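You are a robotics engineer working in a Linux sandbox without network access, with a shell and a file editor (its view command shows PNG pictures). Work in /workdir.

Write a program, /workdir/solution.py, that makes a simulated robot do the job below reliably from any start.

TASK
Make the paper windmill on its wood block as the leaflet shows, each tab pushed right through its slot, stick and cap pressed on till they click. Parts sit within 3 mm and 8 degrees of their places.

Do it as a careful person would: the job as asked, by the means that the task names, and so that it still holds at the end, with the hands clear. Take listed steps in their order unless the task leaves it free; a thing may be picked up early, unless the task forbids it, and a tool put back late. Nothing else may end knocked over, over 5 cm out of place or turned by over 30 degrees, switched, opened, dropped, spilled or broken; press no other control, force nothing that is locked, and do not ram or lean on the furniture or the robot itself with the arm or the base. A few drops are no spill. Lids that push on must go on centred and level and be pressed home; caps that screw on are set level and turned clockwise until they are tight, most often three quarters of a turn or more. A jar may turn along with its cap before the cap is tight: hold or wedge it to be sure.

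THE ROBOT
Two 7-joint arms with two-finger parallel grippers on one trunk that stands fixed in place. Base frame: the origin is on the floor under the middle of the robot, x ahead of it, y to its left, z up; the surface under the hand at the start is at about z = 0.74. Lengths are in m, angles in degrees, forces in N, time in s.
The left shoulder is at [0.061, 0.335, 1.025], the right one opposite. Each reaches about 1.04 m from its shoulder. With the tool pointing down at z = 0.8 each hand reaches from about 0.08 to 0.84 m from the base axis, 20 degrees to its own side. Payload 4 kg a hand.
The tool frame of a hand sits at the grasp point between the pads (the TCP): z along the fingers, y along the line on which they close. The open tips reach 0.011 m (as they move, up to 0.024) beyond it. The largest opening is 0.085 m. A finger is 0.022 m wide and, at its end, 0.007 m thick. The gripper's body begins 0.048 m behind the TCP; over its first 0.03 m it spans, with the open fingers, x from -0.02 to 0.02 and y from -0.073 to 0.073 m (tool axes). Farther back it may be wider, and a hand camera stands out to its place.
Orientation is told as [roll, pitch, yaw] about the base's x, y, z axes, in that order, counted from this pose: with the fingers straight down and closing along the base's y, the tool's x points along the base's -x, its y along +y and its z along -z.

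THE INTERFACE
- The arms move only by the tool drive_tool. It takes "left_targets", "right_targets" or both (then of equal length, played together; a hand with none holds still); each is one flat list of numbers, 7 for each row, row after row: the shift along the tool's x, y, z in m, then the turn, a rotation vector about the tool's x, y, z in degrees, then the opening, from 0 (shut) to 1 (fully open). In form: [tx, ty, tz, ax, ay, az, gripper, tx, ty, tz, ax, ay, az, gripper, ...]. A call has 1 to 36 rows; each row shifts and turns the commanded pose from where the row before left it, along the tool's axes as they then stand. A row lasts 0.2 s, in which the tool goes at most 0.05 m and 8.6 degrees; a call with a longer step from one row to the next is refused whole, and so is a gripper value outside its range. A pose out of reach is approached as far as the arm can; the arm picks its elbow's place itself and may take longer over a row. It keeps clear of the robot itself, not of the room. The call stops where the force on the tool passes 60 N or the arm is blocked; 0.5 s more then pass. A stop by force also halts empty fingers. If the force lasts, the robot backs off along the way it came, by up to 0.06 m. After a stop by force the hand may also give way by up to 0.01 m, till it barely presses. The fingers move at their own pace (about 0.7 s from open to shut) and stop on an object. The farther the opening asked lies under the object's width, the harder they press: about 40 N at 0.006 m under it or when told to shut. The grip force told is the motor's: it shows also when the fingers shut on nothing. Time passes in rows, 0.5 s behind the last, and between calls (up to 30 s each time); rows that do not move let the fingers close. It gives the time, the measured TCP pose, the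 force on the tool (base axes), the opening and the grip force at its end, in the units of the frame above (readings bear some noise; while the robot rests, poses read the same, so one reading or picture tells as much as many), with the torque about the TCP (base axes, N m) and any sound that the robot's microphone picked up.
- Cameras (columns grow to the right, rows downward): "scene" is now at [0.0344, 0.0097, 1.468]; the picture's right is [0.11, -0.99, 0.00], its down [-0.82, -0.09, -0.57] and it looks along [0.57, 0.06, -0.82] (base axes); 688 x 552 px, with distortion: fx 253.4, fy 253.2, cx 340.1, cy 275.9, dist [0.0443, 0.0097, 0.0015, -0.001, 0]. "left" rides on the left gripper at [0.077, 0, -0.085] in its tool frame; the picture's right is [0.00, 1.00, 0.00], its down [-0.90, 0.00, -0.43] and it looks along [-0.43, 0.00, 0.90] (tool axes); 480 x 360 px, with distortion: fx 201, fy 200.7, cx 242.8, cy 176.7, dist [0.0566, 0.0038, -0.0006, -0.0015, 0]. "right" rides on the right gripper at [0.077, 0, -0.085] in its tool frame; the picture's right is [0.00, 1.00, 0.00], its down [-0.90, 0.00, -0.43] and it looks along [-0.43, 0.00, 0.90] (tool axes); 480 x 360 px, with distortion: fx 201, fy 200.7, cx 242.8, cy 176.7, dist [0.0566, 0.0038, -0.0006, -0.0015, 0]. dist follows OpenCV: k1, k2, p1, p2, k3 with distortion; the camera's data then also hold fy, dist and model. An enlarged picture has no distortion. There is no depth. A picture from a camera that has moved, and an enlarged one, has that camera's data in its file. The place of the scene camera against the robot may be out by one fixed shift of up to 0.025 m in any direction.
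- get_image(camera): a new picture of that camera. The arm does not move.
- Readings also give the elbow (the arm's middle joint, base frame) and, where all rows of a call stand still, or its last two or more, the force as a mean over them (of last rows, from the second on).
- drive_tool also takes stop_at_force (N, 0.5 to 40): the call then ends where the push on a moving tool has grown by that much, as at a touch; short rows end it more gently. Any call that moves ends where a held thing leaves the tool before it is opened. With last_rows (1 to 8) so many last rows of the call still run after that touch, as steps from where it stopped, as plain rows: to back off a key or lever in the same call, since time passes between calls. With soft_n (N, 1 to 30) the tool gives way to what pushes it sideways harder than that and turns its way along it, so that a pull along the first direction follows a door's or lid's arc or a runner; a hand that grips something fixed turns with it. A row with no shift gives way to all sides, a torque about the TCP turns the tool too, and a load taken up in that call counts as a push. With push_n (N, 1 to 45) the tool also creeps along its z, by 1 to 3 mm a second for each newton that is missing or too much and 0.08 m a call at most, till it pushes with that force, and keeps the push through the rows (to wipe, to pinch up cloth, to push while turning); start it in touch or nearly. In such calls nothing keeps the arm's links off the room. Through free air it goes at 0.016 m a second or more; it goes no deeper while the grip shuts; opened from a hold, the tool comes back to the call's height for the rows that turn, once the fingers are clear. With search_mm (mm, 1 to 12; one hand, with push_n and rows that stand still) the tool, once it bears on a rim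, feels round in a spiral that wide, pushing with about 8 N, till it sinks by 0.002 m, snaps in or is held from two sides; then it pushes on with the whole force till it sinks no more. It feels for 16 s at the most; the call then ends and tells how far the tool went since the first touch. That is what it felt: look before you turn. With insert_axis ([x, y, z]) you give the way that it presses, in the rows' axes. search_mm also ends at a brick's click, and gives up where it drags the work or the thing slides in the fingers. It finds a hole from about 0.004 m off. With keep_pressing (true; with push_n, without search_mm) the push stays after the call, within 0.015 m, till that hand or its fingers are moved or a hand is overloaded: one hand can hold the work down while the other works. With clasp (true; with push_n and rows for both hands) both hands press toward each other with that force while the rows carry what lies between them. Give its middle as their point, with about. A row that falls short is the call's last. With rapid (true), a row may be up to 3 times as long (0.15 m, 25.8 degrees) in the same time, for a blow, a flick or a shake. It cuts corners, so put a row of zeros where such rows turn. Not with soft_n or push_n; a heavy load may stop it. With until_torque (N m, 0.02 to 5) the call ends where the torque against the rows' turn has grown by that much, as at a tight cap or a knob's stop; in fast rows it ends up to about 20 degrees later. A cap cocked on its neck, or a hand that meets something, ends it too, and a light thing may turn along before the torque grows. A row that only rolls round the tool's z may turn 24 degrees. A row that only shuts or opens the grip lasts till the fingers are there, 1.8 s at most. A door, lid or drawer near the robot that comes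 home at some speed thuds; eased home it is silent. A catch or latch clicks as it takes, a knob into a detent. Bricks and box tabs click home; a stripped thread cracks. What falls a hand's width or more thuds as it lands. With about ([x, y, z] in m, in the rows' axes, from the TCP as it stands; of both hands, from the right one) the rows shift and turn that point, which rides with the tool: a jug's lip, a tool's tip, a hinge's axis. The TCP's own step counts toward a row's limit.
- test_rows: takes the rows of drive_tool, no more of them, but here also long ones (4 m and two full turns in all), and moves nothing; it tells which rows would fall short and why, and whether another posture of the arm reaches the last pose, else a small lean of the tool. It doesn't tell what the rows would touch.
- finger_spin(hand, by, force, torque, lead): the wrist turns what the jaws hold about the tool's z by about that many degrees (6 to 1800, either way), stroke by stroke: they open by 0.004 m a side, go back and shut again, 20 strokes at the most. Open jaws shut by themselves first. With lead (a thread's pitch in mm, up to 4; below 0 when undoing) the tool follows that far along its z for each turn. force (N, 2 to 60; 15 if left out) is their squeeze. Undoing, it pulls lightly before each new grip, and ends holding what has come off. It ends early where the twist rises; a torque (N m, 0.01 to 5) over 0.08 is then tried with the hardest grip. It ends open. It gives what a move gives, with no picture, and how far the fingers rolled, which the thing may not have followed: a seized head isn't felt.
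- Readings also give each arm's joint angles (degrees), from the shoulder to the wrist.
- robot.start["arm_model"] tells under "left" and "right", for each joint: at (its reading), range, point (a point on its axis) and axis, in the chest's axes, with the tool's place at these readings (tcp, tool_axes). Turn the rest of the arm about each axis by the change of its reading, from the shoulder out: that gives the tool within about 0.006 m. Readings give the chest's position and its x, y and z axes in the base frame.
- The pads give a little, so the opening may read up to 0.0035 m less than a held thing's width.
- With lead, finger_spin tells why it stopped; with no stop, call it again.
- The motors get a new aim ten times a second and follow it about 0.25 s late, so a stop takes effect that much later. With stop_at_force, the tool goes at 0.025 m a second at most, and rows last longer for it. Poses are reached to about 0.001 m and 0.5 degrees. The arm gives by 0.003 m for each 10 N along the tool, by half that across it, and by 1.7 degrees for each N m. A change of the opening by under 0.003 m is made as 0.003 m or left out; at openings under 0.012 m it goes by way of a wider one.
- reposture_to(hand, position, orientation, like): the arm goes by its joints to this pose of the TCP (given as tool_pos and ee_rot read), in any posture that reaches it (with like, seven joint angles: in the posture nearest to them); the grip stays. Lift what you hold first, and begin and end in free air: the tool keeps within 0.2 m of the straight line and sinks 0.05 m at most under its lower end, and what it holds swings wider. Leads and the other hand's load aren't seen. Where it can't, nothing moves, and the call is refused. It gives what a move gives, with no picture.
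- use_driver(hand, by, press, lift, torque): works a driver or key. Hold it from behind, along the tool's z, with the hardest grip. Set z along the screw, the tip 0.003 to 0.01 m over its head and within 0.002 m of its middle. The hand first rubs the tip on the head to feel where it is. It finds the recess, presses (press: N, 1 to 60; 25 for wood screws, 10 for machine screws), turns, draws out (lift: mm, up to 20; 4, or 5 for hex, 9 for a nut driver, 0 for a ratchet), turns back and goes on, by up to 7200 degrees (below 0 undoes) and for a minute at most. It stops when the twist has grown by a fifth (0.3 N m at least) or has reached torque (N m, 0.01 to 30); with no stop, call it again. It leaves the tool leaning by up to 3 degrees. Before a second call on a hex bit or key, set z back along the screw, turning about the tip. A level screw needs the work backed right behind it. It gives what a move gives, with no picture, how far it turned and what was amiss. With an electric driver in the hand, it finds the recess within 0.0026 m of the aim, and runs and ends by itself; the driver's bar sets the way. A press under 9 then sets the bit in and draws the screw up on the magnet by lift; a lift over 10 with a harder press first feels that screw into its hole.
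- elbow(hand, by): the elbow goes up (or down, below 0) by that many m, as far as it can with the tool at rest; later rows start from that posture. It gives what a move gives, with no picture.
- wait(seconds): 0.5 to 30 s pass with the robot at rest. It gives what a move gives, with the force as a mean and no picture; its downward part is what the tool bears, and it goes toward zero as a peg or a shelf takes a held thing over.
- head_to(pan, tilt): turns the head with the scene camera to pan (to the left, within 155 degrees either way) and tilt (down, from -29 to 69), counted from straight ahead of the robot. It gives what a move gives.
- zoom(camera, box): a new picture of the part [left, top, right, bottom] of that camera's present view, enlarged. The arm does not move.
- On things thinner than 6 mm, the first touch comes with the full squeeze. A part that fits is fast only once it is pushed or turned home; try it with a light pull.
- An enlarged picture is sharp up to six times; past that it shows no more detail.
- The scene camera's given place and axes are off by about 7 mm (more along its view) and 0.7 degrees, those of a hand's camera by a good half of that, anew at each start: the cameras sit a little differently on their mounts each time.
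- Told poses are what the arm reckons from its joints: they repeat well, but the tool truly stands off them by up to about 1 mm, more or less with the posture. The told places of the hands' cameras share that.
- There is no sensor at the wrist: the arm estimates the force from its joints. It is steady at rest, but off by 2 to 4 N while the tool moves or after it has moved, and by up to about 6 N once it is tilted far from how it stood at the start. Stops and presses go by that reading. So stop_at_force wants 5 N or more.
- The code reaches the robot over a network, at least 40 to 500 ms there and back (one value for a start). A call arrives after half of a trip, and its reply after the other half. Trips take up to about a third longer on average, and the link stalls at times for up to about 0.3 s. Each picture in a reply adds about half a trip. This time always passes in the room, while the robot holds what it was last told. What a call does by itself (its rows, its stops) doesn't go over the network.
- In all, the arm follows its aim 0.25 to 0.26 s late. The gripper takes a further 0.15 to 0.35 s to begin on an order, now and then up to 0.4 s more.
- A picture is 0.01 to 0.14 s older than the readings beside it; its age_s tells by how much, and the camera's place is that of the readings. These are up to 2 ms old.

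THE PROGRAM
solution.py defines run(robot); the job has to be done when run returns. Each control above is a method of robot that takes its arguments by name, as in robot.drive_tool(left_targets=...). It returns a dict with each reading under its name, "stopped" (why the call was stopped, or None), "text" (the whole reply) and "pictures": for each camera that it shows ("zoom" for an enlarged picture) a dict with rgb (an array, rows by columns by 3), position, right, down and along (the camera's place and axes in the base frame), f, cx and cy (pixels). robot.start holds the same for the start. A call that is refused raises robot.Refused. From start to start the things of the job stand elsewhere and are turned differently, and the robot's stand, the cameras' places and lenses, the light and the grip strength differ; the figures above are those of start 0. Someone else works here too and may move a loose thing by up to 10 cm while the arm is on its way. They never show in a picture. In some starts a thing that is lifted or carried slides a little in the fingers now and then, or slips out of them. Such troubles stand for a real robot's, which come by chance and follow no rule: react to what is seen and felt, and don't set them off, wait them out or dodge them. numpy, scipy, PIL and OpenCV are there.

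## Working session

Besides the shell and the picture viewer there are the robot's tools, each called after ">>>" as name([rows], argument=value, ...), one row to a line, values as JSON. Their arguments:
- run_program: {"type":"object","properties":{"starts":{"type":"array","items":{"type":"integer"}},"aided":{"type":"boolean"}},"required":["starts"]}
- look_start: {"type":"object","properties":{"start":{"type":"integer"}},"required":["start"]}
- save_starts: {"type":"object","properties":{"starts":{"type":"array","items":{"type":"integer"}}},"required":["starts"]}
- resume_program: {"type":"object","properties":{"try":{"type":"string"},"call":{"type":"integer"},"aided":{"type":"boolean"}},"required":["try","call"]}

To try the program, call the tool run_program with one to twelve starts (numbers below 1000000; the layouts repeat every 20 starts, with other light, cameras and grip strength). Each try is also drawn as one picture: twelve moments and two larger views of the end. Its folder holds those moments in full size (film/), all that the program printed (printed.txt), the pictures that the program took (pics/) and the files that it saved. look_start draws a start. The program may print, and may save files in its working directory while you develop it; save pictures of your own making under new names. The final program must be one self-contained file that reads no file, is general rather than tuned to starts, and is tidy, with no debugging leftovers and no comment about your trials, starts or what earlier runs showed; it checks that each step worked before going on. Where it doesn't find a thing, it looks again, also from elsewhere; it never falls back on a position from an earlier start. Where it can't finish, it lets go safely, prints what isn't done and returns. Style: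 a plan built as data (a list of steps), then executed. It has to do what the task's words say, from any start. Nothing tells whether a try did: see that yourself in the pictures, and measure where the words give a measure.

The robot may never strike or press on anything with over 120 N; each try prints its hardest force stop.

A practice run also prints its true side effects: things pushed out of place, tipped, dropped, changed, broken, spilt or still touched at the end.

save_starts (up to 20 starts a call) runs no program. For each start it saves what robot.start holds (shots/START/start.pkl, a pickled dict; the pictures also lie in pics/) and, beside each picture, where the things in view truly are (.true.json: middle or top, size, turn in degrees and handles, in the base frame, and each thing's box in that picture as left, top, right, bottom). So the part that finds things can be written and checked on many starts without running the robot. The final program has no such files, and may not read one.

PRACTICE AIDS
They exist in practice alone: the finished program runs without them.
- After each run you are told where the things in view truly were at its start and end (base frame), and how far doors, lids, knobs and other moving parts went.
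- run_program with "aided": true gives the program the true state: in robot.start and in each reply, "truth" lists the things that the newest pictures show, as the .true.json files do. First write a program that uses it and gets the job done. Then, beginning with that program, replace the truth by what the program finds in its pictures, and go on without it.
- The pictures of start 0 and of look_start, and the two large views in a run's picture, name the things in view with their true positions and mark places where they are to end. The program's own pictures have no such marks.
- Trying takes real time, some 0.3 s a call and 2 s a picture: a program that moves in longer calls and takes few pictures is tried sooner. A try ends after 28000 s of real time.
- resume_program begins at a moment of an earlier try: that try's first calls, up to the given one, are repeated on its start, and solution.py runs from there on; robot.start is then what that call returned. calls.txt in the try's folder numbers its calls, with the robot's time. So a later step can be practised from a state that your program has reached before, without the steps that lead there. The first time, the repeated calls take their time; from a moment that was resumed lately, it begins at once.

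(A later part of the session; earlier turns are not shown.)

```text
Trying to fold vane 2 and push its tab through its slot: the right hand was stopped on its way: stopped in row 13 (left hand): the force on the tool passed its limit at 60 N (the readings are from after the stop); the commanded pose is now the measured one.
FINISHED

start 50: the program ran to its end; ended at 679 s after 305 calls; force stops 0; side effects: none; picture: runs/040_start50/film.png
truly, at the start (base frame, m): hub bead middle [0.468, 0.257, 0.757], turned -121.0 degrees; hub bead middle [0.547, 0.285, 0.757], turned -8.0 degrees; windmill card middle [0.425, 0.015, 0.776], turned -45.0 degrees; pinned stick middle [0.427, 0.18, 0.781], turned 0.0 degrees; pin cap middle [0.559, 0.233, 0.76], turned 105.0 degrees; windmill card fourth vane middle [0.411, -0.057, 0.776], turned to -0.0 degrees (shut 80.0, open 0.0); windmill card fourth tip middle [0.371, -0.071, 0.776], turned to -0.0 degrees (shut 149.0, open 0.0); windmill card first tip middle [0.511, -0.039, 0.776], turned to -0.0 degrees (shut 149.0, open 0.0); windmill card first vane middle [0.497, 0.001, 0.776], turned to -0.0 degrees (shut 80.0, open 0.0); paper windmill board middle [0.425, -0.105, 0.765], turned -90.0 degrees; windmill card third vane middle [0.353, 0.029, 0.776], turned to -0.0 degrees (shut 80.0, open 0.0); windmill card second vane middle [0.439, 0.087, 0.776], turned to -0.0 degrees (shut 80.0, open 0.0); windmill card third tip middle [0.339, 0.069, 0.776], turned to -0.0 degrees (shut 149.0, open 0.0); windmill card second tip middle [0.479, 0.102, 0.776], turned to -0.0 degrees (shut 149.0, open 0.0); bamboo handle middle [0.425, -0.398, 0.791], turned -90.0 degrees
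truly, at the end (base frame, m): hub bead middle [0.425, -0.225, 0.813], turned 78.0 degrees; windmill card middle [0.425, -0.225, 0.806], turned -45.0 degrees; pinned stick middle [0.425, -0.287, 0.809], turned -90.0 degrees; pin cap middle [0.425, -0.225, 0.829], turned -18.0 degrees; windmill card second vane middle [0.43, -0.163, 0.823], turned to 82.7 degrees (shut 80.0, open 0.0); windmill card second tip middle [0.435, -0.183, 0.827], turned to 146.9 degrees (shut 149.0, open 0.0); windmill card third tip middle [0.384, -0.215, 0.827], turned to 146.8 degrees (shut 149.0, open 0.0); windmill card third vane middle [0.364, -0.221, 0.822], turned to 82.9 degrees (shut 80.0, open 0.0); windmill card first tip middle [0.467, -0.235, 0.827], turned to 147.2 degrees (shut 149.0, open 0.0); paper windmill board middle [0.425, -0.105, 0.765], turned -90.0 degrees; windmill card fourth tip middle [0.416, -0.266, 0.827], turned to 146.8 degrees (shut 149.0, open 0.0); windmill card first vane middle [0.487, -0.229, 0.823], turned to 81.9 degrees (shut 80.0, open 0.0); windmill card fourth vane middle [0.421, -0.286, 0.823], turned to 82.9 degrees (shut 80.0, open 0.0); bamboo handle middle [0.425, -0.398, 0.791], turned -90.0 degrees; paper windmill leaflet middle [0.807, -0.18, 0.873], turned -80.0 degrees
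truly, parts that move: windmill card fourth vane turns from 80 (shut) to 0 (open) degrees: -0 at the start, -0 to 87.6 on the way, 82.9 at the end; windmill card fourth tip turns from 149 (shut) to 0 (open) degrees: -0 at the start, -0 to 154.7 on the way, 146.8 at the end; windmill card first tip turns from 149 (shut) to 0 (open) degrees: -0 at the start, -0 to 154.9 on the way, 147.2 at the end; windmill card first vane turns from 80 (shut) to 0 (open) degrees: -0 at the start, -0.1 to 88.5 on the way, 81.9 at the end; windmill card third vane turns from 80 (shut) to 0 (open) degrees: -0 at the start, -0 to 88.6 on the way, 82.9 at the end; windmill card second vane turns from 80 (shut) to 0 (open) degrees: -0 at the start, -0 to 92.6 on the way, 82.7 at the end; windmill card third tip turns from 149 (shut) to 0 (open) degrees: -0 at the start, -0 to 155.3 on the way, 146.8 at the end; windmill card second tip turns from 149 (shut) to 0 (open) degrees: -0 at the start, -0 to 154.9 on the way, 146.9 at the end
FINISHED

start 51: the program ran to its end; ended at 716 s after 305 calls; force stops 0; side effects: none; picture: runs/040_start51/film.png
truly, at the start (base frame, m): hub bead middle [0.544, 0.408, 0.757], turned 30.0 degrees; hub bead middle [0.434, 0.366, 0.757], turned -60.0 degrees; windmill card middle [0.575, 0.165, 0.776], turned -45.0 degrees; pinned stick middle [0.577, 0.33, 0.781], turned 0.0 degrees; pin cap middle [0.669, 0.388, 0.76], turned -56.0 degrees; windmill card fourth tip middle [0.521, 0.079, 0.776], turned to -0.0 degrees (shut 149.0, open 0.0); windmill card fourth vane middle [0.561, 0.093, 0.776], turned to -0.0 degrees (shut 80.0, open 0.0); windmill card third vane middle [0.503, 0.179, 0.776], turned to -0.0 degrees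 (shut 80.0, open 0.0); paper windmill board middle [0.575, 0.045, 0.765], turned -90.0 degrees; windmill card third tip middle [0.489, 0.219, 0.776], turned to -0.0 degrees (shut 149.0, open 0.0); bamboo handle middle [0.575, -0.248, 0.791], turned -90.0 degrees; windmill card first tip middle [0.661, 0.111, 0.776], turned to -0.0 degrees (shut 149.0, open 0.0); windmill card first vane middle [0.647, 0.151, 0.776], turned to -0.0 degrees (shut 80.0, open 0.0); windmill card second vane middle [0.589, 0.237, 0.776], turned to -0.0 degrees (shut 80.0, open 0.0)
truly, at the end (base frame, m): hub bead middle [0.575, -0.074, 0.813], turned 78.0 degrees; windmill card middle [0.574, -0.074, 0.806], turned -47.0 degrees; pinned stick middle [0.575, -0.137, 0.809], turned -90.0 degrees; pin cap middle [0.575, -0.074, 0.83], turned -121.0 degrees; windmill card second vane middle [0.58, -0.013, 0.822], turned to 83.2 degrees (shut 80.0, open 0.0); windmill card second tip middle [0.585, -0.033, 0.826], turned to 146.7 degrees (shut 149.0, open 0.0); windmill card third tip middle [0.533, -0.064, 0.827], turned to 146.5 degrees (shut 149.0, open 0.0); windmill card third vane middle [0.513, -0.068, 0.823], turned to 83.6 degrees (shut 80.0, open 0.0); paper windmill board middle [0.575, 0.045, 0.765], turned -90.0 degrees; windmill card first tip middle [0.617, -0.086, 0.827], turned to 148.9 degrees (shut 149.0, open 0.0); windmill card fourth tip middle [0.564, -0.115, 0.827], turned to 146.4 degrees (shut 149.0, open 0.0); windmill card first vane middle [0.637, -0.081, 0.822], turned to 77.4 degrees (shut 80.0, open 0.0); windmill card fourth vane middle [0.569, -0.135, 0.823], turned to 84.0 degrees (shut 80.0, open 0.0); bamboo handle middle [0.575, -0.248, 0.791], turned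 -90.0 degrees; paper windmill leaflet middle [0.942, 0.025, 0.873], turned -81.0 degrees
truly, parts that move: windmill card fourth tip turns from 149 (shut) to 0 (open) degrees: -0 at the start, -0.3 to 155.2 on the way, 146.4 at the end; windmill card fourth vane turns from 80 (shut) to 0 (open) degrees: -0 at the start, -0 to 90.7 on the way, 84 at the end; windmill card third vane turns from 80 (shut) to 0 (open) degrees: -0 at the start, -0.1 to 95.2 on the way, 83.6 at the end; windmill card third tip turns from 149 (shut) to 0 (open) degrees: -0 at the start, -0 to 155.2 on the way, 146.5 at the end; windmill card first tip turns from 149 (shut) to 0 (open) degrees: -0 at the start, -0 to 154.9 on the way, 148.9 at the end; windmill card first vane turns from 80 (shut) to 0 (open) degrees: -0 at the start, -0.1 to 97.7 on the way, 77.4 at the end; windmill card second vane turns from 80 (shut) to 0 (open) degrees: -0 at the start, -0 to 96.7 on the way, 83.2 at the end; windmill card second tip turns from 149 (shut) to 0 (open) degrees: -0 at the start, -0 to 154.9 on the way, 146.7 at the end
FINISHED

start 52: the program ran to its end; ended at 669 s after 314 calls; force stops 0; side effects: none; picture: runs/040_start52/film.png
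truly, at the start (base frame, m): hub bead middle [0.308, 0.256, 0.757], turned -107.0 degrees; hub bead middle [0.345, 0.234, 0.757], turned 33.0 degrees; windmill card middle [0.425, 0.015, 0.776], turned -45.0 degrees; pinned stick middle [0.427, 0.18, 0.781], turned 0.0 degrees; pin cap middle [0.511, 0.307, 0.76], turned -40.0 degrees; windmill card fourth tip middle [0.371, -0.071, 0.776], turned to -0.0 degrees (shut 149.0, open 0.0); windmill card fourth vane middle [0.411, -0.057, 0.776], turned to -0.0 degrees (shut 80.0, open 0.0); windmill card third vane middle [0.353, 0.029, 0.776], turned to -0.0 degrees (shut 80.0, open 0.0); windmill card third tip middle [0.339, 0.069, 0.776], turned to -0.0 degrees (shut 149.0, open 0.0); windmill card first vane middle [0.497, 0.001, 0.776], turned to -0.0 degrees (shut 80.0, open 0.0); windmill card second vane middle [0.439, 0.087, 0.776], turned to -0.0 degrees (shut 80.0, open 0.0); windmill card first tip middle [0.511, -0.039, 0.776], turned to -0.0 degrees (shut 149.0, open 0.0); paper windmill board middle [0.425, -0.105, 0.765], turned -90.0 degrees; windmill card second tip middle [0.479, 0.102, 0.776], turned to -0.0 degrees (shut 149.0, open 0.0)
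truly, at the end (base frame, m): hub bead middle [0.425, -0.224, 0.813], turned 78.0 degrees; windmill card middle [0.424, -0.224, 0.806], turned -47.0 degrees; pinned stick middle [0.425, -0.287, 0.809], turned -90.0 degrees; pin cap middle [0.425, -0.225, 0.829], turned 164.0 degrees; windmill card second vane middle [0.431, -0.163, 0.822], turned to 82.7 degrees (shut 80.0, open 0.0); windmill card second tip middle [0.435, -0.183, 0.826], turned to 146.9 degrees (shut 149.0, open 0.0); windmill card third tip middle [0.383, -0.213, 0.827], turned to 146.8 degrees (shut 149.0, open 0.0); windmill card third vane middle [0.363, -0.218, 0.823], turned to 83.0 degrees (shut 80.0, open 0.0); paper windmill board middle [0.425, -0.105, 0.765], turned -90.0 degrees; windmill card first tip middle [0.465, -0.235, 0.827], turned to 146.8 degrees (shut 149.0, open 0.0); windmill card fourth tip middle [0.414, -0.265, 0.827], turned to 146.4 degrees (shut 149.0, open 0.0); windmill card first vane middle [0.485, -0.231, 0.822], turned to 82.8 degrees (shut 80.0, open 0.0); windmill card fourth vane middle [0.418, -0.285, 0.823], turned to 83.9 degrees (shut 80.0, open 0.0); bamboo handle middle [0.425, -0.398, 0.791], turned -90.0 degrees; paper windmill leaflet middle [0.791, -0.148, 0.873], turned -71.0 degrees
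truly, parts that move: windmill card fourth tip turns from 149 (shut) to 0 (open) degrees: -0 at the start, -0.4 to 155.1 on the way, 146.4 at the end; windmill card fourth vane turns from 80 (shut) to 0 (open) degrees: -0 at the start, -0 to 88.2 on the way, 83.9 at the end; windmill card third vane turns from 80 (shut) to 0 (open) degrees: -0 at the start, -0.1 to 94.6 on the way, 83 at the end; windmill card third tip turns from 149 (shut) to 0 (open) degrees: -0 at the start, -0 to 155 on the way, 146.8 at the end; windmill card first vane turns from 80 (shut) to 0 (open) degrees: -0 at the start, -0 to 93.6 on the way, 82.8 at the end; windmill card second vane turns from 80 (shut) to 0 (open) degrees: -0 at the start, -0 to 92 on the way, 82.7 at the end; windmill card first tip turns from 149 (shut) to 0 (open) degrees: -0 at the start, -0 to 154.8 on the way, 146.8 at the end; windmill card second tip turns from 149 (shut) to 0 (open) degrees: -0 at the start, -0 to 154.7 on the way, 146.9 at the end
FINISHED

start 53: the program ran to its end; ended at 661 s after 316 calls; force stops 0; side effects: none; picture: runs/040_start53/film.png
truly, at the start (base frame, m): hub bead middle [0.454, 0.387, 0.757], turned 140.0 degrees; hub bead middle [0.719, 0.405, 0.757], turned -89.0 degrees; windmill card middle [0.575, 0.115, 0.776], turned -45.0 degrees; pinned stick middle [0.577, 0.28, 0.781], turned 0.0 degrees; pin cap middle [0.686, 0.336, 0.76], turned -21.0 degrees; windmill card fourth tip middle [0.521, 0.029, 0.776], turned to -0.0 degrees (shut 149.0, open 0.0); windmill card third vane middle [0.503, 0.129, 0.776], turned to -0.0 degrees (shut 80.0, open 0.0); windmill card fourth vane middle [0.561, 0.043, 0.776], turned to -0.0 degrees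 (shut 80.0, open 0.0); windmill card third tip middle [0.489, 0.169, 0.776], turned to -0.0 degrees (shut 149.0, open 0.0); windmill card second vane middle [0.589, 0.187, 0.776], turned to -0.0 degrees (shut 80.0, open 0.0); windmill card second tip middle [0.629, 0.201, 0.776], turned to -0.0 degrees (shut 149.0, open 0.0); paper windmill board middle [0.575, -0.005, 0.765], turned -90.0 degrees; windmill card first vane middle [0.647, 0.101, 0.776], turned to -0.0 degrees (shut 80.0, open 0.0); windmill card first tip middle [0.661, 0.061, 0.776], turned to -0.0 degrees (shut 149.0, open 0.0); bamboo handle middle [0.575, -0.298, 0.791], turned -90.0 degrees
truly, at the end (base frame, m): hub bead middle [0.575, -0.125, 0.813], turned -65.0 degrees; windmill card middle [0.575, -0.125, 0.806], turned -47.0 degrees; pinned stick middle [0.575, -0.187, 0.809], turned -90.0 degrees; pin cap middle [0.575, -0.125, 0.829], turned -85.0 degrees; windmill card second vane middle [0.58, -0.063, 0.823], turned to 83.0 degrees (shut 80.0, open 0.0); windmill card second tip middle [0.585, -0.084, 0.827], turned to 146.8 degrees (shut 149.0, open 0.0); windmill card third tip middle [0.534, -0.114, 0.827], turned to 146.6 degrees (shut 149.0, open 0.0); windmill card third vane middle [0.514, -0.119, 0.822], turned to 83.5 degrees (shut 80.0, open 0.0); paper windmill board middle [0.575, -0.005, 0.765], turned -90.0 degrees; windmill card first tip middle [0.618, -0.137, 0.827], turned to 149.0 degrees (shut 149.0, open 0.0); windmill card fourth tip middle [0.564, -0.165, 0.827], turned to 146.5 degrees (shut 149.0, open 0.0); windmill card first vane middle [0.637, -0.131, 0.822], turned to 77.2 degrees (shut 80.0, open 0.0); windmill card fourth vane middle [0.569, -0.186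, 0.823], turned to 83.8 degrees (shut 80.0, open 0.0); bamboo handle middle [0.575, -0.298, 0.791], turned -90.0 degrees; paper windmill leaflet middle [0.915, -0.087, 0.873], turned -77.0 degrees
truly, parts that move: windmill card fourth tip turns from 149 (shut) to 0 (open) degrees: -0 at the start, -0.6 to 154.8 on the way, 146.5 at the end; windmill card third vane turns from 80 (shut) to 0 (open) degrees: -0 at the start, -0.2 to 92.7 on the way, 83.5 at the end; windmill card fourth vane turns from 80 (shut) to 0 (open) degrees: -0 at the start, -0 to 91.8 on the way, 83.8 at the end; windmill card third tip turns from 149 (shut) to 0 (open) degrees: -0 at the start, -0 to 154.8 on the way, 146.6 at the end; windmill card second vane turns from 80 (shut) to 0 (open) degrees: -0 at the start, -0 to 89.1 on the way, 83 at the end; windmill card second tip turns from 149 (shut) to 0 (open) degrees: -0 at the start, -0 to 154.9 on the way, 146.8 at the end; windmill card first vane turns from 80 (shut) to 0 (open) degrees: -0 at the start, -0 to 95.3 on the way, 77.2 at the end; windmill card first tip turns from 149 (shut) to 0 (open) degrees: -0 at the start, -0 to 155.4 on the way, 149 at the end
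   call 264 stopped in row 9 (left hand): the held thing left the tool; the commanded pose is now the 
Trying to put the second bead on the pin: the left hand was stopped on its way: stopped in row 9 (left hand): the held thing left the tool; the commanded pose is now the measured one.
FINISHED

start 60: the program ran to its end; ended at 680 s after 326 calls; force stops 2, the hardest at 60 N; side effects: none; picture: runs/040_start60/film.png
truly, at the start (base frame, m): hub bead middle [0.427, 0.305, 0.757], turned -91.0 degrees; hub bead middle [0.496, 0.381, 0.757], turned -14.0 degrees; windmill card middle [0.525, 0.165, 0.776], turned -45.0 degrees; pinned stick middle [0.527, 0.33, 0.781], turned 0.0 degrees; pin cap middle [0.691, 0.388, 0.76], turned 146.0 degrees; windmill card fourth tip middle [0.471, 0.079, 0.776], turned to -0.0 degrees (shut 149.0, open 0.0); windmill card fourth vane middle [0.511, 0.093, 0.776], turned to -0.0 degrees (shut 80.0, open 0.0); windmill card second vane middle [0.539, 0.237, 0.776], turned to -0.0 degrees (shut 80.0, open 0.0); windmill card second tip middle [0.579, 0.251, 0.776], turned to -0.0 degrees (shut 149.0, open 0.0); windmill card third tip middle [0.439, 0.219, 0.776], turned to -0.0 degrees (shut 149.0, open 0.0); windmill card third vane middle [0.453, 0.179, 0.776], turned to -0.0 degrees (shut 80.0, open 0.0); paper windmill board middle [0.525, 0.045, 0.765], turned -90.0 degrees; windmill card first tip middle [0.611, 0.111, 0.776], turned to -0.0 degrees (shut 149.0, open 0.0); windmill card first vane middle [0.597, 0.151, 0.776], turned to -0.0 degrees (shut 80.0, open 0.0); bamboo handle middle [0.525, -0.248, 0.791], turned -90.0 degrees
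truly, at the end (base frame, m): hub bead middle [0.526, -0.075, 0.813], turned 76.0 degrees; windmill card middle [0.525, -0.075, 0.806], turned -45.0 degrees; pinned stick middle [0.526, -0.137, 0.809], turned -90.0 degrees; pin cap middle [0.526, -0.075, 0.829], turned 70.0 degrees; windmill card second vane middle [0.529, -0.013, 0.822], turned to 83.0 degrees (shut 80.0, open 0.0); windmill card second tip middle [0.534, -0.033, 0.826], turned to 146.8 degrees (shut 149.0, open 0.0); windmill card third tip middle [0.484, -0.066, 0.827], turned to 146.6 degrees (shut 149.0, open 0.0); windmill card third vane middle [0.464, -0.071, 0.823], turned to 83.5 degrees (shut 80.0, open 0.0); windmill card first tip middle [0.566, -0.084, 0.827], turned to 146.9 degrees (shut 149.0, open 0.0); paper windmill board middle [0.525, 0.045, 0.765], turned -90.0 degrees; windmill card fourth tip middle [0.516, -0.116, 0.827], turned to 146.4 degrees (shut 149.0, open 0.0); windmill card first vane middle [0.586, -0.079, 0.822], turned to 82.6 degrees (shut 80.0, open 0.0); windmill card fourth vane middle [0.521, -0.136, 0.823], turned to 84.0 degrees (shut 80.0, open 0.0); bamboo handle middle [0.525, -0.248, 0.791], turned -90.0 degrees; paper windmill leaflet middle [0.889, -0.054, 0.873], turned -104.0 degrees
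truly, parts that move: windmill card fourth tip turns from 149 (shut) to 0 (open) degrees: -0 at the start, -0.7 to 155 on the way, 146.4 at the end; windmill card fourth vane turns from 80 (shut) to 0 (open) degrees: -0 at the start, -0 to 91 on the way, 84 at the end; windmill card second vane turns from 80 (shut) to 0 (open) degrees: -0 at the start, -0 to 90.5 on the way, 83 at the end; windmill card second tip turns from 149 (shut) to 0 (open) degrees: -0 at the start, -0 to 155.3 on the way, 146.8 at the end; windmill card third tip turns from 149 (shut) to 0 (open) degrees: -0 at the start, -0 to 155.6 on the way, 146.6 at the end; windmill card third vane turns from 80 (shut) to 0 (open) degrees: -0 at the start, -0.4 to 93.6 on the way, 83.5 at the end; windmill card first tip turns from 149 (shut) to 0 (open) degrees: -0 at the start, -0 to 155.2 on the way, 146.9 at the end; windmill card first vane turns from 80 (shut) to 0 (open) degrees: -0 at the start, -0.1 to 87.9 on the way, 82.6 at the end
   call 199 stopped in row 1 (left hand): the force on the tool passed its limit at 60 N (the readings
Trying to fold vane 3 and push its tab through its slot: the right hand was stopped on its way: stopped in row 1 (left hand): the force on the tool passed its limit at 60 N (the readings are from after the stop); the commanded pose is now the measured one.
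   call 242 stopped in row 14 (left hand): the force on the tool passed its limit at 60 N (the reading
Trying to fold vane 4 and push its tab through its slot: the right hand was stopped on its way: stopped in row 14 (left hand): the force on the tool passed its limit at 60 N (the readings are from after the stop); the commanded pose is now the measured one.
FINISHED

start 61: the program ran to its end; ended at 633 s after 312 calls; force stops 0; side effects: none; picture: runs/040_start61/film.png
truly, at the start (base frame, m): hub bead middle [0.514, 0.374, 0.746], turned -136.0 degrees; hub bead middle [0.455, 0.278, 0.757], turned -153.0 degrees; windmill card middle [0.475, 0.065, 0.776], turned -45.0 degrees; pinned stick middle [0.477, 0.23, 0.781], turned 0.0 degrees; pin cap middle [0.605, 0.303, 0.76], turned -122.0 degrees; windmill card fourth tip middle [0.421, -0.021, 0.776], turned to -0.0 degrees (shut 149.0, open 0.0); windmill card fourth vane middle [0.461, -0.007, 0.776], turned to -0.0 degrees (shut 80.0, open 0.0); windmill card third vane middle [0.403, 0.079, 0.776], turned to -0.0 degrees (shut 80.0, open 0.0); windmill card third tip middle [0.389, 0.119, 0.776], turned to -0.0 degrees (shut 149.0, open 0.0); paper windmill board middle [0.475, -0.055, 0.765], turned -90.0 degrees; windmill card first tip middle [0.561, 0.011, 0.776], turned to -0.0 degrees (shut 149.0, open 0.0); windmill card first vane middle [0.547, 0.051, 0.776], turned to -0.0 degrees (shut 80.0, open 0.0); windmill card second vane middle [0.489, 0.137, 0.776], turned to -0.0 degrees (shut 80.0, open 0.0); windmill card second tip middle [0.529, 0.151, 0.776], turned to -0.0 degrees (shut 149.0, open 0.0); bamboo handle middle [0.475, -0.348, 0.791], turned -90.0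 degrees
truly, at the end (base frame, m): hub bead middle [0.475, -0.175, 0.813], turned 54.0 degrees; windmill card middle [0.474, -0.175, 0.806], turned -46.0 degrees; pinned stick middle [0.475, -0.237, 0.809], turned -90.0 degrees; pin cap middle [0.475, -0.175, 0.829], turned 115.0 degrees; windmill card second vane middle [0.479, -0.113, 0.822], turned to 83.2 degrees (shut 80.0, open 0.0); windmill card second tip middle [0.484, -0.133, 0.826], turned to 146.7 degrees (shut 149.0, open 0.0); windmill card third tip middle [0.433, -0.165, 0.827], turned to 146.5 degrees (shut 149.0, open 0.0); windmill card third vane middle [0.413, -0.17, 0.823], turned to 83.6 degrees (shut 80.0, open 0.0); paper windmill board middle [0.475, -0.055, 0.765], turned -90.0 degrees; windmill card first tip middle [0.517, -0.186, 0.827], turned to 148.7 degrees (shut 149.0, open 0.0); windmill card fourth tip middle [0.464, -0.215, 0.827], turned to 146.4 degrees (shut 149.0, open 0.0); windmill card first vane middle [0.536, -0.181, 0.822], turned to 77.9 degrees (shut 80.0, open 0.0); windmill card fourth vane middle [0.469, -0.236, 0.823], turned to 84.0 degrees (shut 80.0, open 0.0); bamboo handle middle [0.475, -0.348, 0.791], turned -90.0 degrees; paper windmill leaflet middle [0.853, -0.154, 0.873], turned -79.0 degrees
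truly, parts that move: windmill card fourth tip turns from 149 (shut) to 0 (open) degrees: -0 at the start, -1.5 to 155.1 on the way, 146.4 at the end; windmill card fourth vane turns from 80 (shut) to 0 (open) degrees: -0 at the start, -0.1 to 90.6 on the way, 84 at the end; windmill card third vane turns from 80 (shut) to 0 (open) degrees: -0 at the start, -0.2 to 94.1 on the way, 83.6 at the end; windmill card third tip turns from 149 (shut) to 0 (open) degrees: -0 at the start, -0 to 155 on the way, 146.5 at the end; windmill card first tip turns from 149 (shut) to 0 (open) degrees: -0 at the start, -0 to 155.1 on the way, 148.7 at the end; windmill card first vane turns from 80 (shut) to 0 (open) degrees: -0 at the start, -0 to 93.4 on the way, 77.9 at the end; windmill card second vane turns from 80 (shut) to 0 (open) degrees: -0 at the start, -0 to 94 on the way, 83.2 at the end; windmill card second tip turns from 149 (shut) to 0 (open) degrees: -0 at the start, -0 to 154.9 on the way, 146.7 at the end
FINISHED
```

```bash
cd /workdir; ls; ls src dev; wc -l src/*.py; ls runs | tail -15
```

```text
dev
pics
runs
shots
solution.py
src
start0
dev:
base.py
dbg.py
e1.py
e2.py
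e3.py
e4.py
e5.py
e6.py
e7.py
e8.py
e9.py
ed.py
fake.py
kin.py
lib.py
mk.sh
mont.py
show.py
t1.py
t2.py
vis.py
x1.py
x2.py
x3.py
x4.py
x5.py
x6.py

src:
a_head.py
b_core.py
c_vision.py
d_job.py
e_card.py
f_fold.py
z_plan.py
   15 src/a_head.py
  477 src/b_core.py
  333 src/c_vision.py
  402 src/d_job.py
   90 src/e_card.py
  263 src/f_fold.py
   68 src/z_plan.py
 1648 total
037_start39
038_start39
039_start39
040_start44
040_start45
040_start46
040_start47
040_start48
040_start49
040_start50
040_start51
040_start52
040_start53
040_start60
040_start61
```

```bash
cd /workdir; cat src/a_head.py src/b_core.py
```

```text
"""Build the paper windmill on its wood block, in the order of the leaflet.

Lengths are in millimetres, angles in degrees and forces in newtons, in the robot's base frame unless said otherwise.
"""
import re
from collections import namedtuple
from functools import lru_cache
from itertools import product

import cv2
import numpy as np
from scipy import ndimage
from scipy.optimize import least_squares, minimize
from scipy.spatial.transform import Rotation


# ---------------------------------------------------------------- geometry

UP = np.array([0.0, 0.0, 1.0])
DOWNWARD = np.diag([-1.0, 1.0, -1.0])

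# A hand's pose: the point midway between the fingertips, the tool's axes as columns, and the opening.
Pose = namedtuple("Pose", "tip rot gap")
# A thing's place: a point of it and its axes as columns.
Frame = namedtuple("Frame", "origin axes")
Box = namedtuple("Box", "frame half")


class Failed(Exception):
    """A step did not work."""


def vec(*values):
    return np.array(values, float)


def unit(v):
    return v / np.linalg.norm(v)


def polar(angle):
    return vec(np.cos(np.radians(angle)), np.sin(np.radians(angle)))


def heading(azimuth):
    return np.append(polar(azimuth), 0.0)


def azimuth_of(v):
    return np.degrees(np.arctan2(v[1], v[0]))


def wrap(angle, period=360.0):
    return (angle + period / 2) % period - period / 2


def turned(rotvec):
    return Rotation.from_rotvec(rotvec, degrees=True).as_matrix()


def rotvec_of(matrix):
    return Rotation.from_matrix(matrix).as_rotvec(degrees=True)


def flat(v):
    return vec(v[0], v[1], 0.0)


def at_height(v, z):
    return vec(v[0], v[1], z)


def attitude(azimuth, lean, camera=180.0):
    """Tool axes of a hand whose wrist leans towards `azimuth`; its camera is `camera` degrees round from there."""
    return turned(heading(azimuth + 90) * lean) @ turned(UP * (azimuth + camera + 180)) @ DOWNWARD


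def swing_and_twist(rot):
    """Split tool axes into the lean from the vertical and the roll of the wrist."""
    axis = np.cross(UP, -rot[:, 2])
    size = np.linalg.norm(axis)
    swing = axis / max(size, 1e-9) * np.degrees(np.arctan2(size, -rot[2, 2]))
    return swing, azimuth_of((turned(-swing) @ rot @ DOWNWARD)[:, 0])


def between(a, b, count, laps=0):
    """`count` even steps from pose a to pose b; the wrist rolls the short way plus so many full laps."""
    (swing0, twist0), (swing1, twist1) = swing_and_twist(a.rot), swing_and_twist(b.rot)
    roll = wrap(twist1 - twist0) + 360 * laps
    return [Pose(a.tip + s * (b.tip - a.tip),
                 turned(swing0 + s * (swing1 - swing0)) @ turned(UP * (twist0 + s * roll)) @ DOWNWARD,
                 a.gap + s * (b.gap - a.gap)) for s in np.arange(1, count + 1) / count]


def subdivided(start, poses, step, turn, laps=0):
    """The poses with enough in between that none is over `step` mm and `turn` degrees from the one before."""
    fine = []
    for before, after in zip([start, *poses], poses):
        probe = [before, *between(before, after, 12, laps)]
        need = max(max(np.linalg.norm(b.tip - a.tip) / step, np.linalg.norm(tcp_of(b) - tcp_of(a)) / 47,
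                       np.linalg.norm(rotvec_of(a.rot.T @ b.rot)) / turn) for a, b in zip(probe, probe[1:]))
        fine += between(before, after, max(1, int(np.ceil(12 * need - 0.02))), laps)
    return fine


def finger_reach(gap):
    """How far the fingertips stand beyond the TCP."""
    return np.sqrt(57.15 ** 2 - (gap / 2 - 5.2) ** 2) - 32.6


def tcp_of(pose):
    return pose.tip - pose.rot[:, 2] * finger_reach(pose.gap)


def shifted(pose, by):
    return pose._replace(tip=pose.tip + by)


def drawn_back(pose, by):
    return shifted(pose, -by * pose.rot[:, 2])


def opened(pose, gap):
    """The same hand with another opening."""
    return Pose(tcp_of(pose) + pose.rot[:, 2] * finger_reach(gap), pose.rot, gap)


def level_frame(origin, azimuth):
    return Frame(origin, turned(UP * azimuth))


def within(frame, u, v, z=0.0):
    return frame.origin + frame.axes @ vec(u, v, z)


def relative(frame, points):
    return (points - frame.origin) @ frame.axes


def facing(frame):
    return azimuth_of(frame.axes[:, 0])


def carried(thing, before, after):
    """Where a held thing is once the hand has gone from one pose to another."""
    turn = after.rot @ before.rot.T
    return Frame(after.tip + turn @ (thing.origin - before.tip), turn @ thing.axes)


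def carrying(pose, thing, goal):
    """The pose that brings a thing, held in the given pose, to `goal`."""
    turn = goal.axes @ thing.axes.T
    return Pose(goal.origin + turn @ (pose.tip - thing.origin), turn @ pose.rot, pose.gap)


def outline(pose):
    """Points on the surface of the fingers, the gripper's body and its camera."""
    finger = [(0, 0), (7, 0), (0, 6), (13, 7), (0, 13), (13, 14), (0, 21), (13, 22), (0, 30), (16, 32), (30, 44), (42, 62)]
    points = [(x, side * (pose.gap / 2 + out), -back) for side in (-1, 1) for x in (-11, -4, 4, 11) for out, back in finger]
    points += product((-20, 20), np.linspace(-73, 73, 9), (-72, -88, -102))
    points += [(*42 * polar(angle), -back) for angle in range(0, 360, 30) for back in range(102, 320, 24)]
    points += product((-55, 65, 82, 100), (-22, 0, 22), (-104, -125, -145))
    return pose.tip + np.array(points) @ pose.rot.T


def clearance(pose, boxes):
    """The least distance from the hand to any of the boxes; below 0 where they overlap."""
    points, least = outline(pose), np.inf
    for box in boxes:
        beyond = np.abs(relative(box.frame, points)) - box.half
        least = min(least, (np.linalg.norm(np.maximum(beyond, 0), axis=1) + np.minimum(beyond.max(1), 0)).min())
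    return least


# ---------------------------------------------------------------- the robot

class View:
    """A picture with the place of its camera; `mount` corrects that place by a shift and a turn in tool axes."""

    def __init__(self, picture, tool=np.eye(3), mount=np.zeros(6)):
        self.picture, self.tool, self.mount = picture, tool, mount
        self.rgb = picture["rgb"]
        self.origin = 1000 * np.asarray(picture["position"]) + tool @ mount[:3]
        self.axes = turned(tool @ mount[3:]) @ np.column_stack([picture[k] for k in ("right", "down", "along")])
        self.matrix = np.array([[picture["f"], 0, picture["cx"]],
                                [0, picture.get("fy", picture["f"]), picture["cy"]], [0, 0, 1.0]])
        self.lens = np.asarray(picture.get("dist", np.zeros(5)), float)

    def remounted(self, mount):
        return View(self.picture, self.tool, mount)

    def project(self, points):
        local = (np.asarray(points) - self.origin) @ self.axes
        x, y = (local[..., i] / np.maximum(local[..., 2], 1e-3) for i in (0, 1))
        k1, k2, p1, p2, k3 = self.lens
        r2 = x * x + y * y
        radial = 1 + r2 * (k1 + r2 * (k2 + r2 * k3))
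        bent = np.stack([x * radial + 2 * p1 * x * y + p2 * (r2 + 2 * x * x),
                         y * radial + 2 * p2 * x * y + p1 * (r2 + 2 * y * y)], -1)
        return bent * np.diag(self.matrix)[:2] + self.matrix[:2, 2]

    def ray(self, pixel):
        x, y = cv2.undistortPoints(np.array([[pixel]], float), self.matrix, self.lens)[0, 0]
        return unit(self.axes @ vec(x, y, 1))

    def towards(self, point, z):
        """Where the line of sight through `point` meets the level z."""
        sight = point - self.origin
        return self.origin + sight * (z - self.origin[2]) / sight[2]

    def plan(self, centre, half, grain, axes=np.eye(3)):
        return Plan(self, centre, half, grain, axes)


class Plan:
    """A picture redrawn to scale on a plane: columns run along axes[:, 0], rows along axes[:, 1]."""

    def __init__(self, view, centre, half, grain, axes):
        self.centre, self.grain, self.axes = centre, grain, axes
        self.middle = np.round(np.broadcast_to(half, 2) / grain).astype(int)
        self.x, self.y = np.meshgrid(*(np.arange(-n, n + 1) * grain for n in self.middle))
        pixels = view.project(centre + self.x[..., None] * axes[:, 0] + self.y[..., None] * axes[:, 1])
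        pixels = np.clip(pixels, -10, 1e4).astype(np.float32)
        self.rgb = cv2.remap(view.rgb.astype(np.float32), pixels, None, cv2.INTER_LINEAR, borderMode=cv2.BORDER_REPLICATE)
        self.seen = ((pixels >= 0) & (pixels <= np.array(view.rgb.shape[1::-1]) - 1)).all(-1)

    def point(self, column, row):
        return self.centre + self.axes[:, :2] @ ((vec(column, row) - self.middle) * self.grain)


class Link:
    """The robot's controls, with its latest readings and the clicks it has heard."""

    def __init__(self, robot):
        self.robot, self.readings, self.clicks = robot, dict(robot.start), 0

    def call(self, control, **arguments):
        try:
            reply = getattr(self.robot, control)(**arguments)
        except self.robot.Refused as refusal:
            raise Failed(f"{control} was refused: {refusal}") from None
        self.readings.update(reply)
        heard = " ".join(line for line in reply["text"].splitlines() if line.startswith("heard"))
        self.clicks += heard.count("click") + heard.count("snap")
        return reply


class Joints:
    """Kinematics of one arm, to foresee how well it follows a path."""

    def __init__(self, start, side):
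        model, chest = start["arm_model"][side], np.array(start["chest position"])
        self.home, self.limits = np.array(model["at"]), np.array(model["range"])
        self.points, self.axes = 1000 * (np.array(model["point"]) + chest), np.array(model["axis"])
        self.tcp, self.rot = 1000 * (np.array(model["tcp"]) + chest), np.array(model["tool_axes"]).T
        self.left_bound = np.inf

    def forward(self, angles):
        rot, shift, points, axes = np.eye(3), np.zeros(3), [], []
        for point, axis, turn in zip(self.points, self.axes, turned(self.axes * (angles - self.home)[:, None])):
            points.append(rot @ point + shift)
            axes.append(rot @ axis)
            shift, rot = shift + rot @ (point - turn @ point), rot @ turn
        return rot @ self.tcp + shift, rot @ self.rot, np.array(points), np.array(axes)

    def room(self, angles):
        """How far, in degrees, a posture is from the joints' limits, a stretched elbow and the bound on the left."""
        to_limits = np.minimum(angles - self.limits[:, 0], self.limits[:, 1] - angles) - vec(10, 0, 10, 0, 15, 0, 10)
        return min(to_limits.min(), angles[3] - 15, (self.left_bound - self.forward(angles)[2][3:, 1].max()) / 3)

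    def follow(self, angles, poses, elbow_up=False):
        """The joint angles at each of the poses, as they come with least motion; cut short at a pose out of reach."""
        track = []
        for pose in poses:
            goal = tcp_of(pose)
            for attempt in range(10):
                tcp, rot, points, axes = self.forward(angles)
                error = np.r_[(goal - tcp) / 300, np.radians(rotvec_of(pose.rot @ rot.T))]
                if attempt and np.linalg.norm(error) < 0.004:
                    break
                jacobian = np.r_[np.cross(axes, tcp - points).T / 300, axes.T]
                inverse = jacobian.T @ np.linalg.inv(jacobian @ jacobian.T + 1e-3 * np.eye(6))
                lift = np.r_[np.cross(axes[:3], points[3] - points[:3])[:, 2], 0, 0, 0, 0] / 1500 * (elbow_up and attempt == 0)
                angles = angles + np.clip(np.degrees(inverse @ (error - jacobian @ lift) + lift), -20, 20)
            else:
                break
            track.append(angles)
        return track

    def rooms_along(self, angles, poses, elbow_up=False):
        """The room at each of the poses; the way out of a tight start is not counted."""
        rooms = np.array([self.room(q) for q in self.follow(angles, poses, elbow_up)] + [-180.0] * len(poses))[:len(poses)]
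        leaving = np.logical_and.accumulate(rooms[:-1] > self.room(angles) - 2)
        return np.r_[np.where(leaving, np.maximum(rooms[:-1], 20), rooms[:-1]), rooms[-1]]

    def posture(self, goal):
        """The plain elbow-up posture for a pose, or None where it is out of reach."""
        wrist = tcp_of(goal) - 310 * goal.rot[:, 2] - self.points[1]
        angles = vec(azimuth_of(wrist) * self.axes[0, 2], 25, 0, 85, 0, 70, 0)
        tcp, rot = self.forward(angles)[:2]
        poses = between(Pose(tcp, rot, 85.0), goal, 10)
        track = self.follow(angles, poses, elbow_up=True)
        if len(track) < len(poses):
            return None
        plain = wrap(track[-1])
        flipped = wrap(plain * vec(1, 1, 1, 1, 1, -1, 1) + vec(0, 0, 0, 0, 180, 0, 180))
        return plain if self.room(plain) > min(10, self.room(flipped)) else flipped

    def ease(self, *poses):
        """The least room that the plain postures for these poses have."""
        postures = [self.posture(pose) for pose in poses]
        return min(-180.0 if q is None else self.room(q) for q in postures)


class Hand:
    """One arm with its gripper and camera."""

    def __init__(self, link, side):
        self.link, self.side = link, side
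        self.mount = np.zeros(6)
        self.gap, self.taken_at, self.pressing = 85.0, None, False
        self.joints = Joints(link.robot.start, side)

    def reading(self, name):
        return np.array(self.link.readings[f"{self.side}_{name}"], float)

    @property
    def tcp(self):
        return 1000 * self.reading("tool_pos")

    @property
    def rot(self):
        return Rotation.from_euler("xyz", self.reading("ee_rot"), degrees=True).as_matrix() @ DOWNWARD

    @property
    def angles(self):
        return self.reading("joint angles")

    @property
    def width(self):
        return 1000 * float(self.reading("grip_width"))

    @property
    def pose(self):
        return Pose(self.tcp + self.rot[:, 2] * finger_reach(self.gap), self.rot, self.gap)

    def move(self, *poses, step=45.0, turn=8.0, **options):
        """Drive through the poses in straight lines; returns why the move was stopped, or None."""
        ahead, self.pressing = subdivided(self.pose, poses, step, turn), False
        while ahead:
            rows, tcp, rot = [], self.tcp, self.rot
            for pose in ahead[:36]:
                rows += [*(rot.T @ (tcp_of(pose) - tcp) / 1000), *rotvec_of(rot.T @ pose.rot), pose.gap / 85]
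                tcp, rot, self.gap = tcp_of(pose), pose.rot, pose.gap
            stopped = self.link.call("drive_tool", **{f"{self.side}_targets": [float(x) for x in rows]}, **options)["stopped"]
            # Fingers that were only touching something come off it with a stop that means nothing.
            brushed = stopped and self.taken_at is None and re.search(r"row (\d+).*held thing left", stopped)
            if stopped and not brushed:
                return stopped
            ahead = ahead[int(brushed[1]) if brushed else 36:]
            ahead[:1] = subdivided(self.pose, ahead[:1], 47, 8.4)
        return None

    def go(self, *poses, **options):
        """Drive through the poses, which lie in free air."""
        stopped = self.move(*poses, **options)
        if stopped:
            raise Failed(f"the {self.side} hand was stopped on its way: {stopped}")

    def settle(self, goal):
        """Go to a pose nearby and come to rest there."""
        self.go(goal, goal)
        if not self.is_at(goal, 1.3):
            self.go(goal, goal)

    def feel(self, goal, force=12.0, step=1.0):
        """Creep towards `goal`; tells whether the hand touched something."""
        return self.move(goal, step=step, stop_at_force=force) is not None

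    def bear_down(self, goal, step=1.0):
        """Go slowly to `goal`, which the arm's give makes a gentle push; returns how far the hand stays above it."""
        self.go(goal, goal, step=step)
        return self.pose.tip[2] - goal.tip[2]

    def press(self, force):
        """Press straight down, and go on pressing until this hand is moved."""
        self.link.call("drive_tool", **{f"{self.side}_targets": ([0.0] * 6 + [self.gap / 85]) * 8},
                       push_n=force, insert_axis=(-self.rot[2]).tolist())
        self.pressing = True

    def ease_off(self):
        self.press(1)
        self.pressing = False

    def grip(self, gap):
        self.link.call("drive_tool", **{f"{self.side}_targets": [0.0] * 6 + [gap / 85]})
        self.gap = gap

    def take(self, gap, width, what):
        """Shut the fingers on a thing of that width, and remember where it came from."""
        self.grip(gap)
        self.taken_at = self.pose
        if not self.holds(width):
            raise Failed(f"the fingers missed {what}")

    def holds(self, width):
        return abs(self.width - width) < 3.5

    def release(self, gap):
        self.grip(gap)
        self.taken_at = None

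    def rise(self, by, step=12.0):
        self.go(shifted(self.pose, UP * by), step=step)

    def ways(self, start, goal):
        """Ways from pose to pose, the wrist rolling either way: direct, and with an empty hand also by way of the upright."""
        for laps in (0, 1, -1):
            yield subdivided(start, [goal], 45, 8, laps), 0
            half = between(start, goal, 2, laps)[0]
            out = flat(half.tip - self.joints.points[1])
            upright = Pose(half.tip + unit(out) * (np.clip(np.linalg.norm(out), 400, 600) - np.linalg.norm(out)),
                           turned(-swing_and_twist(half.rot)[0]) @ half.rot, half.gap)
            roll = wrap(swing_and_twist(goal.rot)[1] - swing_and_twist(start.rot)[1]) + 360 * laps
            if abs(roll) < 350 and self.taken_at is None:
                yield subdivided(start, [upright, goal], 45, 8), 8

    def travel(self, goal, height=-np.inf):
        """Go up to `height`, across and down to `goal`, raising the elbow where the arm runs out of room."""
        if self.is_at(goal, 1.5) and self.gap == goal.gap:
            return
        up, over = (pose._replace(tip=at_height(pose.tip, max(height, pose.tip[2]))) for pose in (self.pose, goal))
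        rise = subdivided(self.pose, [up], 45, 8) if height > self.pose.tip[2] + 2 else []
        sink = subdivided(over, [goal, goal], 45, 8)
        enough = np.clip(self.joints.ease(goal) - 5, -2, 8)
        ahead = max(((min(self.joints.rooms_along(self.angles, rise + way + sink, True).min(), 20) - len(way) / 4 - cost, rise + way + sink)
                     for way, cost in self.ways(up, over)), key=lambda rating: rating[0])[1]
        raised = False
        while ahead:
            easy = np.logical_and.accumulate(self.joints.rooms_along(self.angles, ahead) > enough).sum()
            count = len(ahead) if easy == len(ahead) <= 24 else min(easy - 3, 16)
            if count > 0:
                self.go(*ahead[:count], step=47, turn=8.4)
                ahead, raised = ahead[count:], False
            elif raised:
                break
            else:
                self.link.call("elbow", hand=self.side, by=0.2)
                raised = True
        if not self.is_at(goal):
            self.rearrange(goal, height)

    def is_at(self, pose, within_mm=4.0):
        turn = np.linalg.norm(rotvec_of(self.rot @ pose.rot.T))
        return np.linalg.norm(self.pose.tip - pose.tip) < within_mm and turn < within_mm / 2

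    def rearrange(self, goal, height):
        """Go to `goal` by the joints, which gets the arm out of an awkward posture."""
        up, over = (pose._replace(tip=at_height(pose.tip, max(height + 50, pose.tip[2])), gap=self.gap) for pose in (self.pose, goal))
        like = self.joints.posture(over)
        if like is None:
            raise Failed(f"a pose is out of the {self.side} hand's reach")
        self.move(up)
        self.link.call("reposture_to", hand=self.side, position=(tcp_of(over) / 1000).tolist(), like=like.tolist(),
                       orientation=Rotation.from_matrix(over.rot @ DOWNWARD).as_euler("xyz", degrees=True).tolist())
        self.move(goal, goal)
        if not self.is_at(goal):
            raise Failed(f"the {self.side} hand did not get to where it was sent")

    def snap(self):
        return View(self.link.call("get_image", camera=self.side)["pictures"][self.side], self.rot, self.mount)

    def look(self, centre, radius):
        """An enlarged picture of the ball of that radius round `centre`."""
        eye, axes = self.eye(self.pose)
        lens = self.link.robot.start["pictures"][self.side]
        local = (centre - eye) @ axes
        middle = local[:2] / local[2] * lens["f"] + vec(lens["cx"], lens["cy"])
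        half = np.clip(lens["f"] * radius * np.linalg.norm(local) / local[2] ** 2, 30, 180) * vec(4 / 3, 1)
        middle = np.clip(middle, half, vec(480, 360) - half)
        box = np.round(np.r_[middle - half, middle + half]).astype(int).tolist()
        return View(self.link.call("zoom", camera=self.side, box=box)["pictures"]["zoom"], self.rot, self.mount)

    def eye(self, pose):
        """The place and axes of the camera with the hand in that pose."""
        axes = np.column_stack([(0, 1, 0), (-0.903, 0, -0.43), (-0.43, 0, 0.903)])
        return tcp_of(pose) + pose.rot @ (vec(77, 0, -85) + self.mount[:3]), pose.rot @ axes

    def viewpoint(self, eye, rot, gap=85.0):
        """The pose with these tool axes that puts the camera at `eye`."""
        pose = Pose(np.zeros(3), rot, gap)
        return shifted(pose, eye - self.eye(pose)[0])
```

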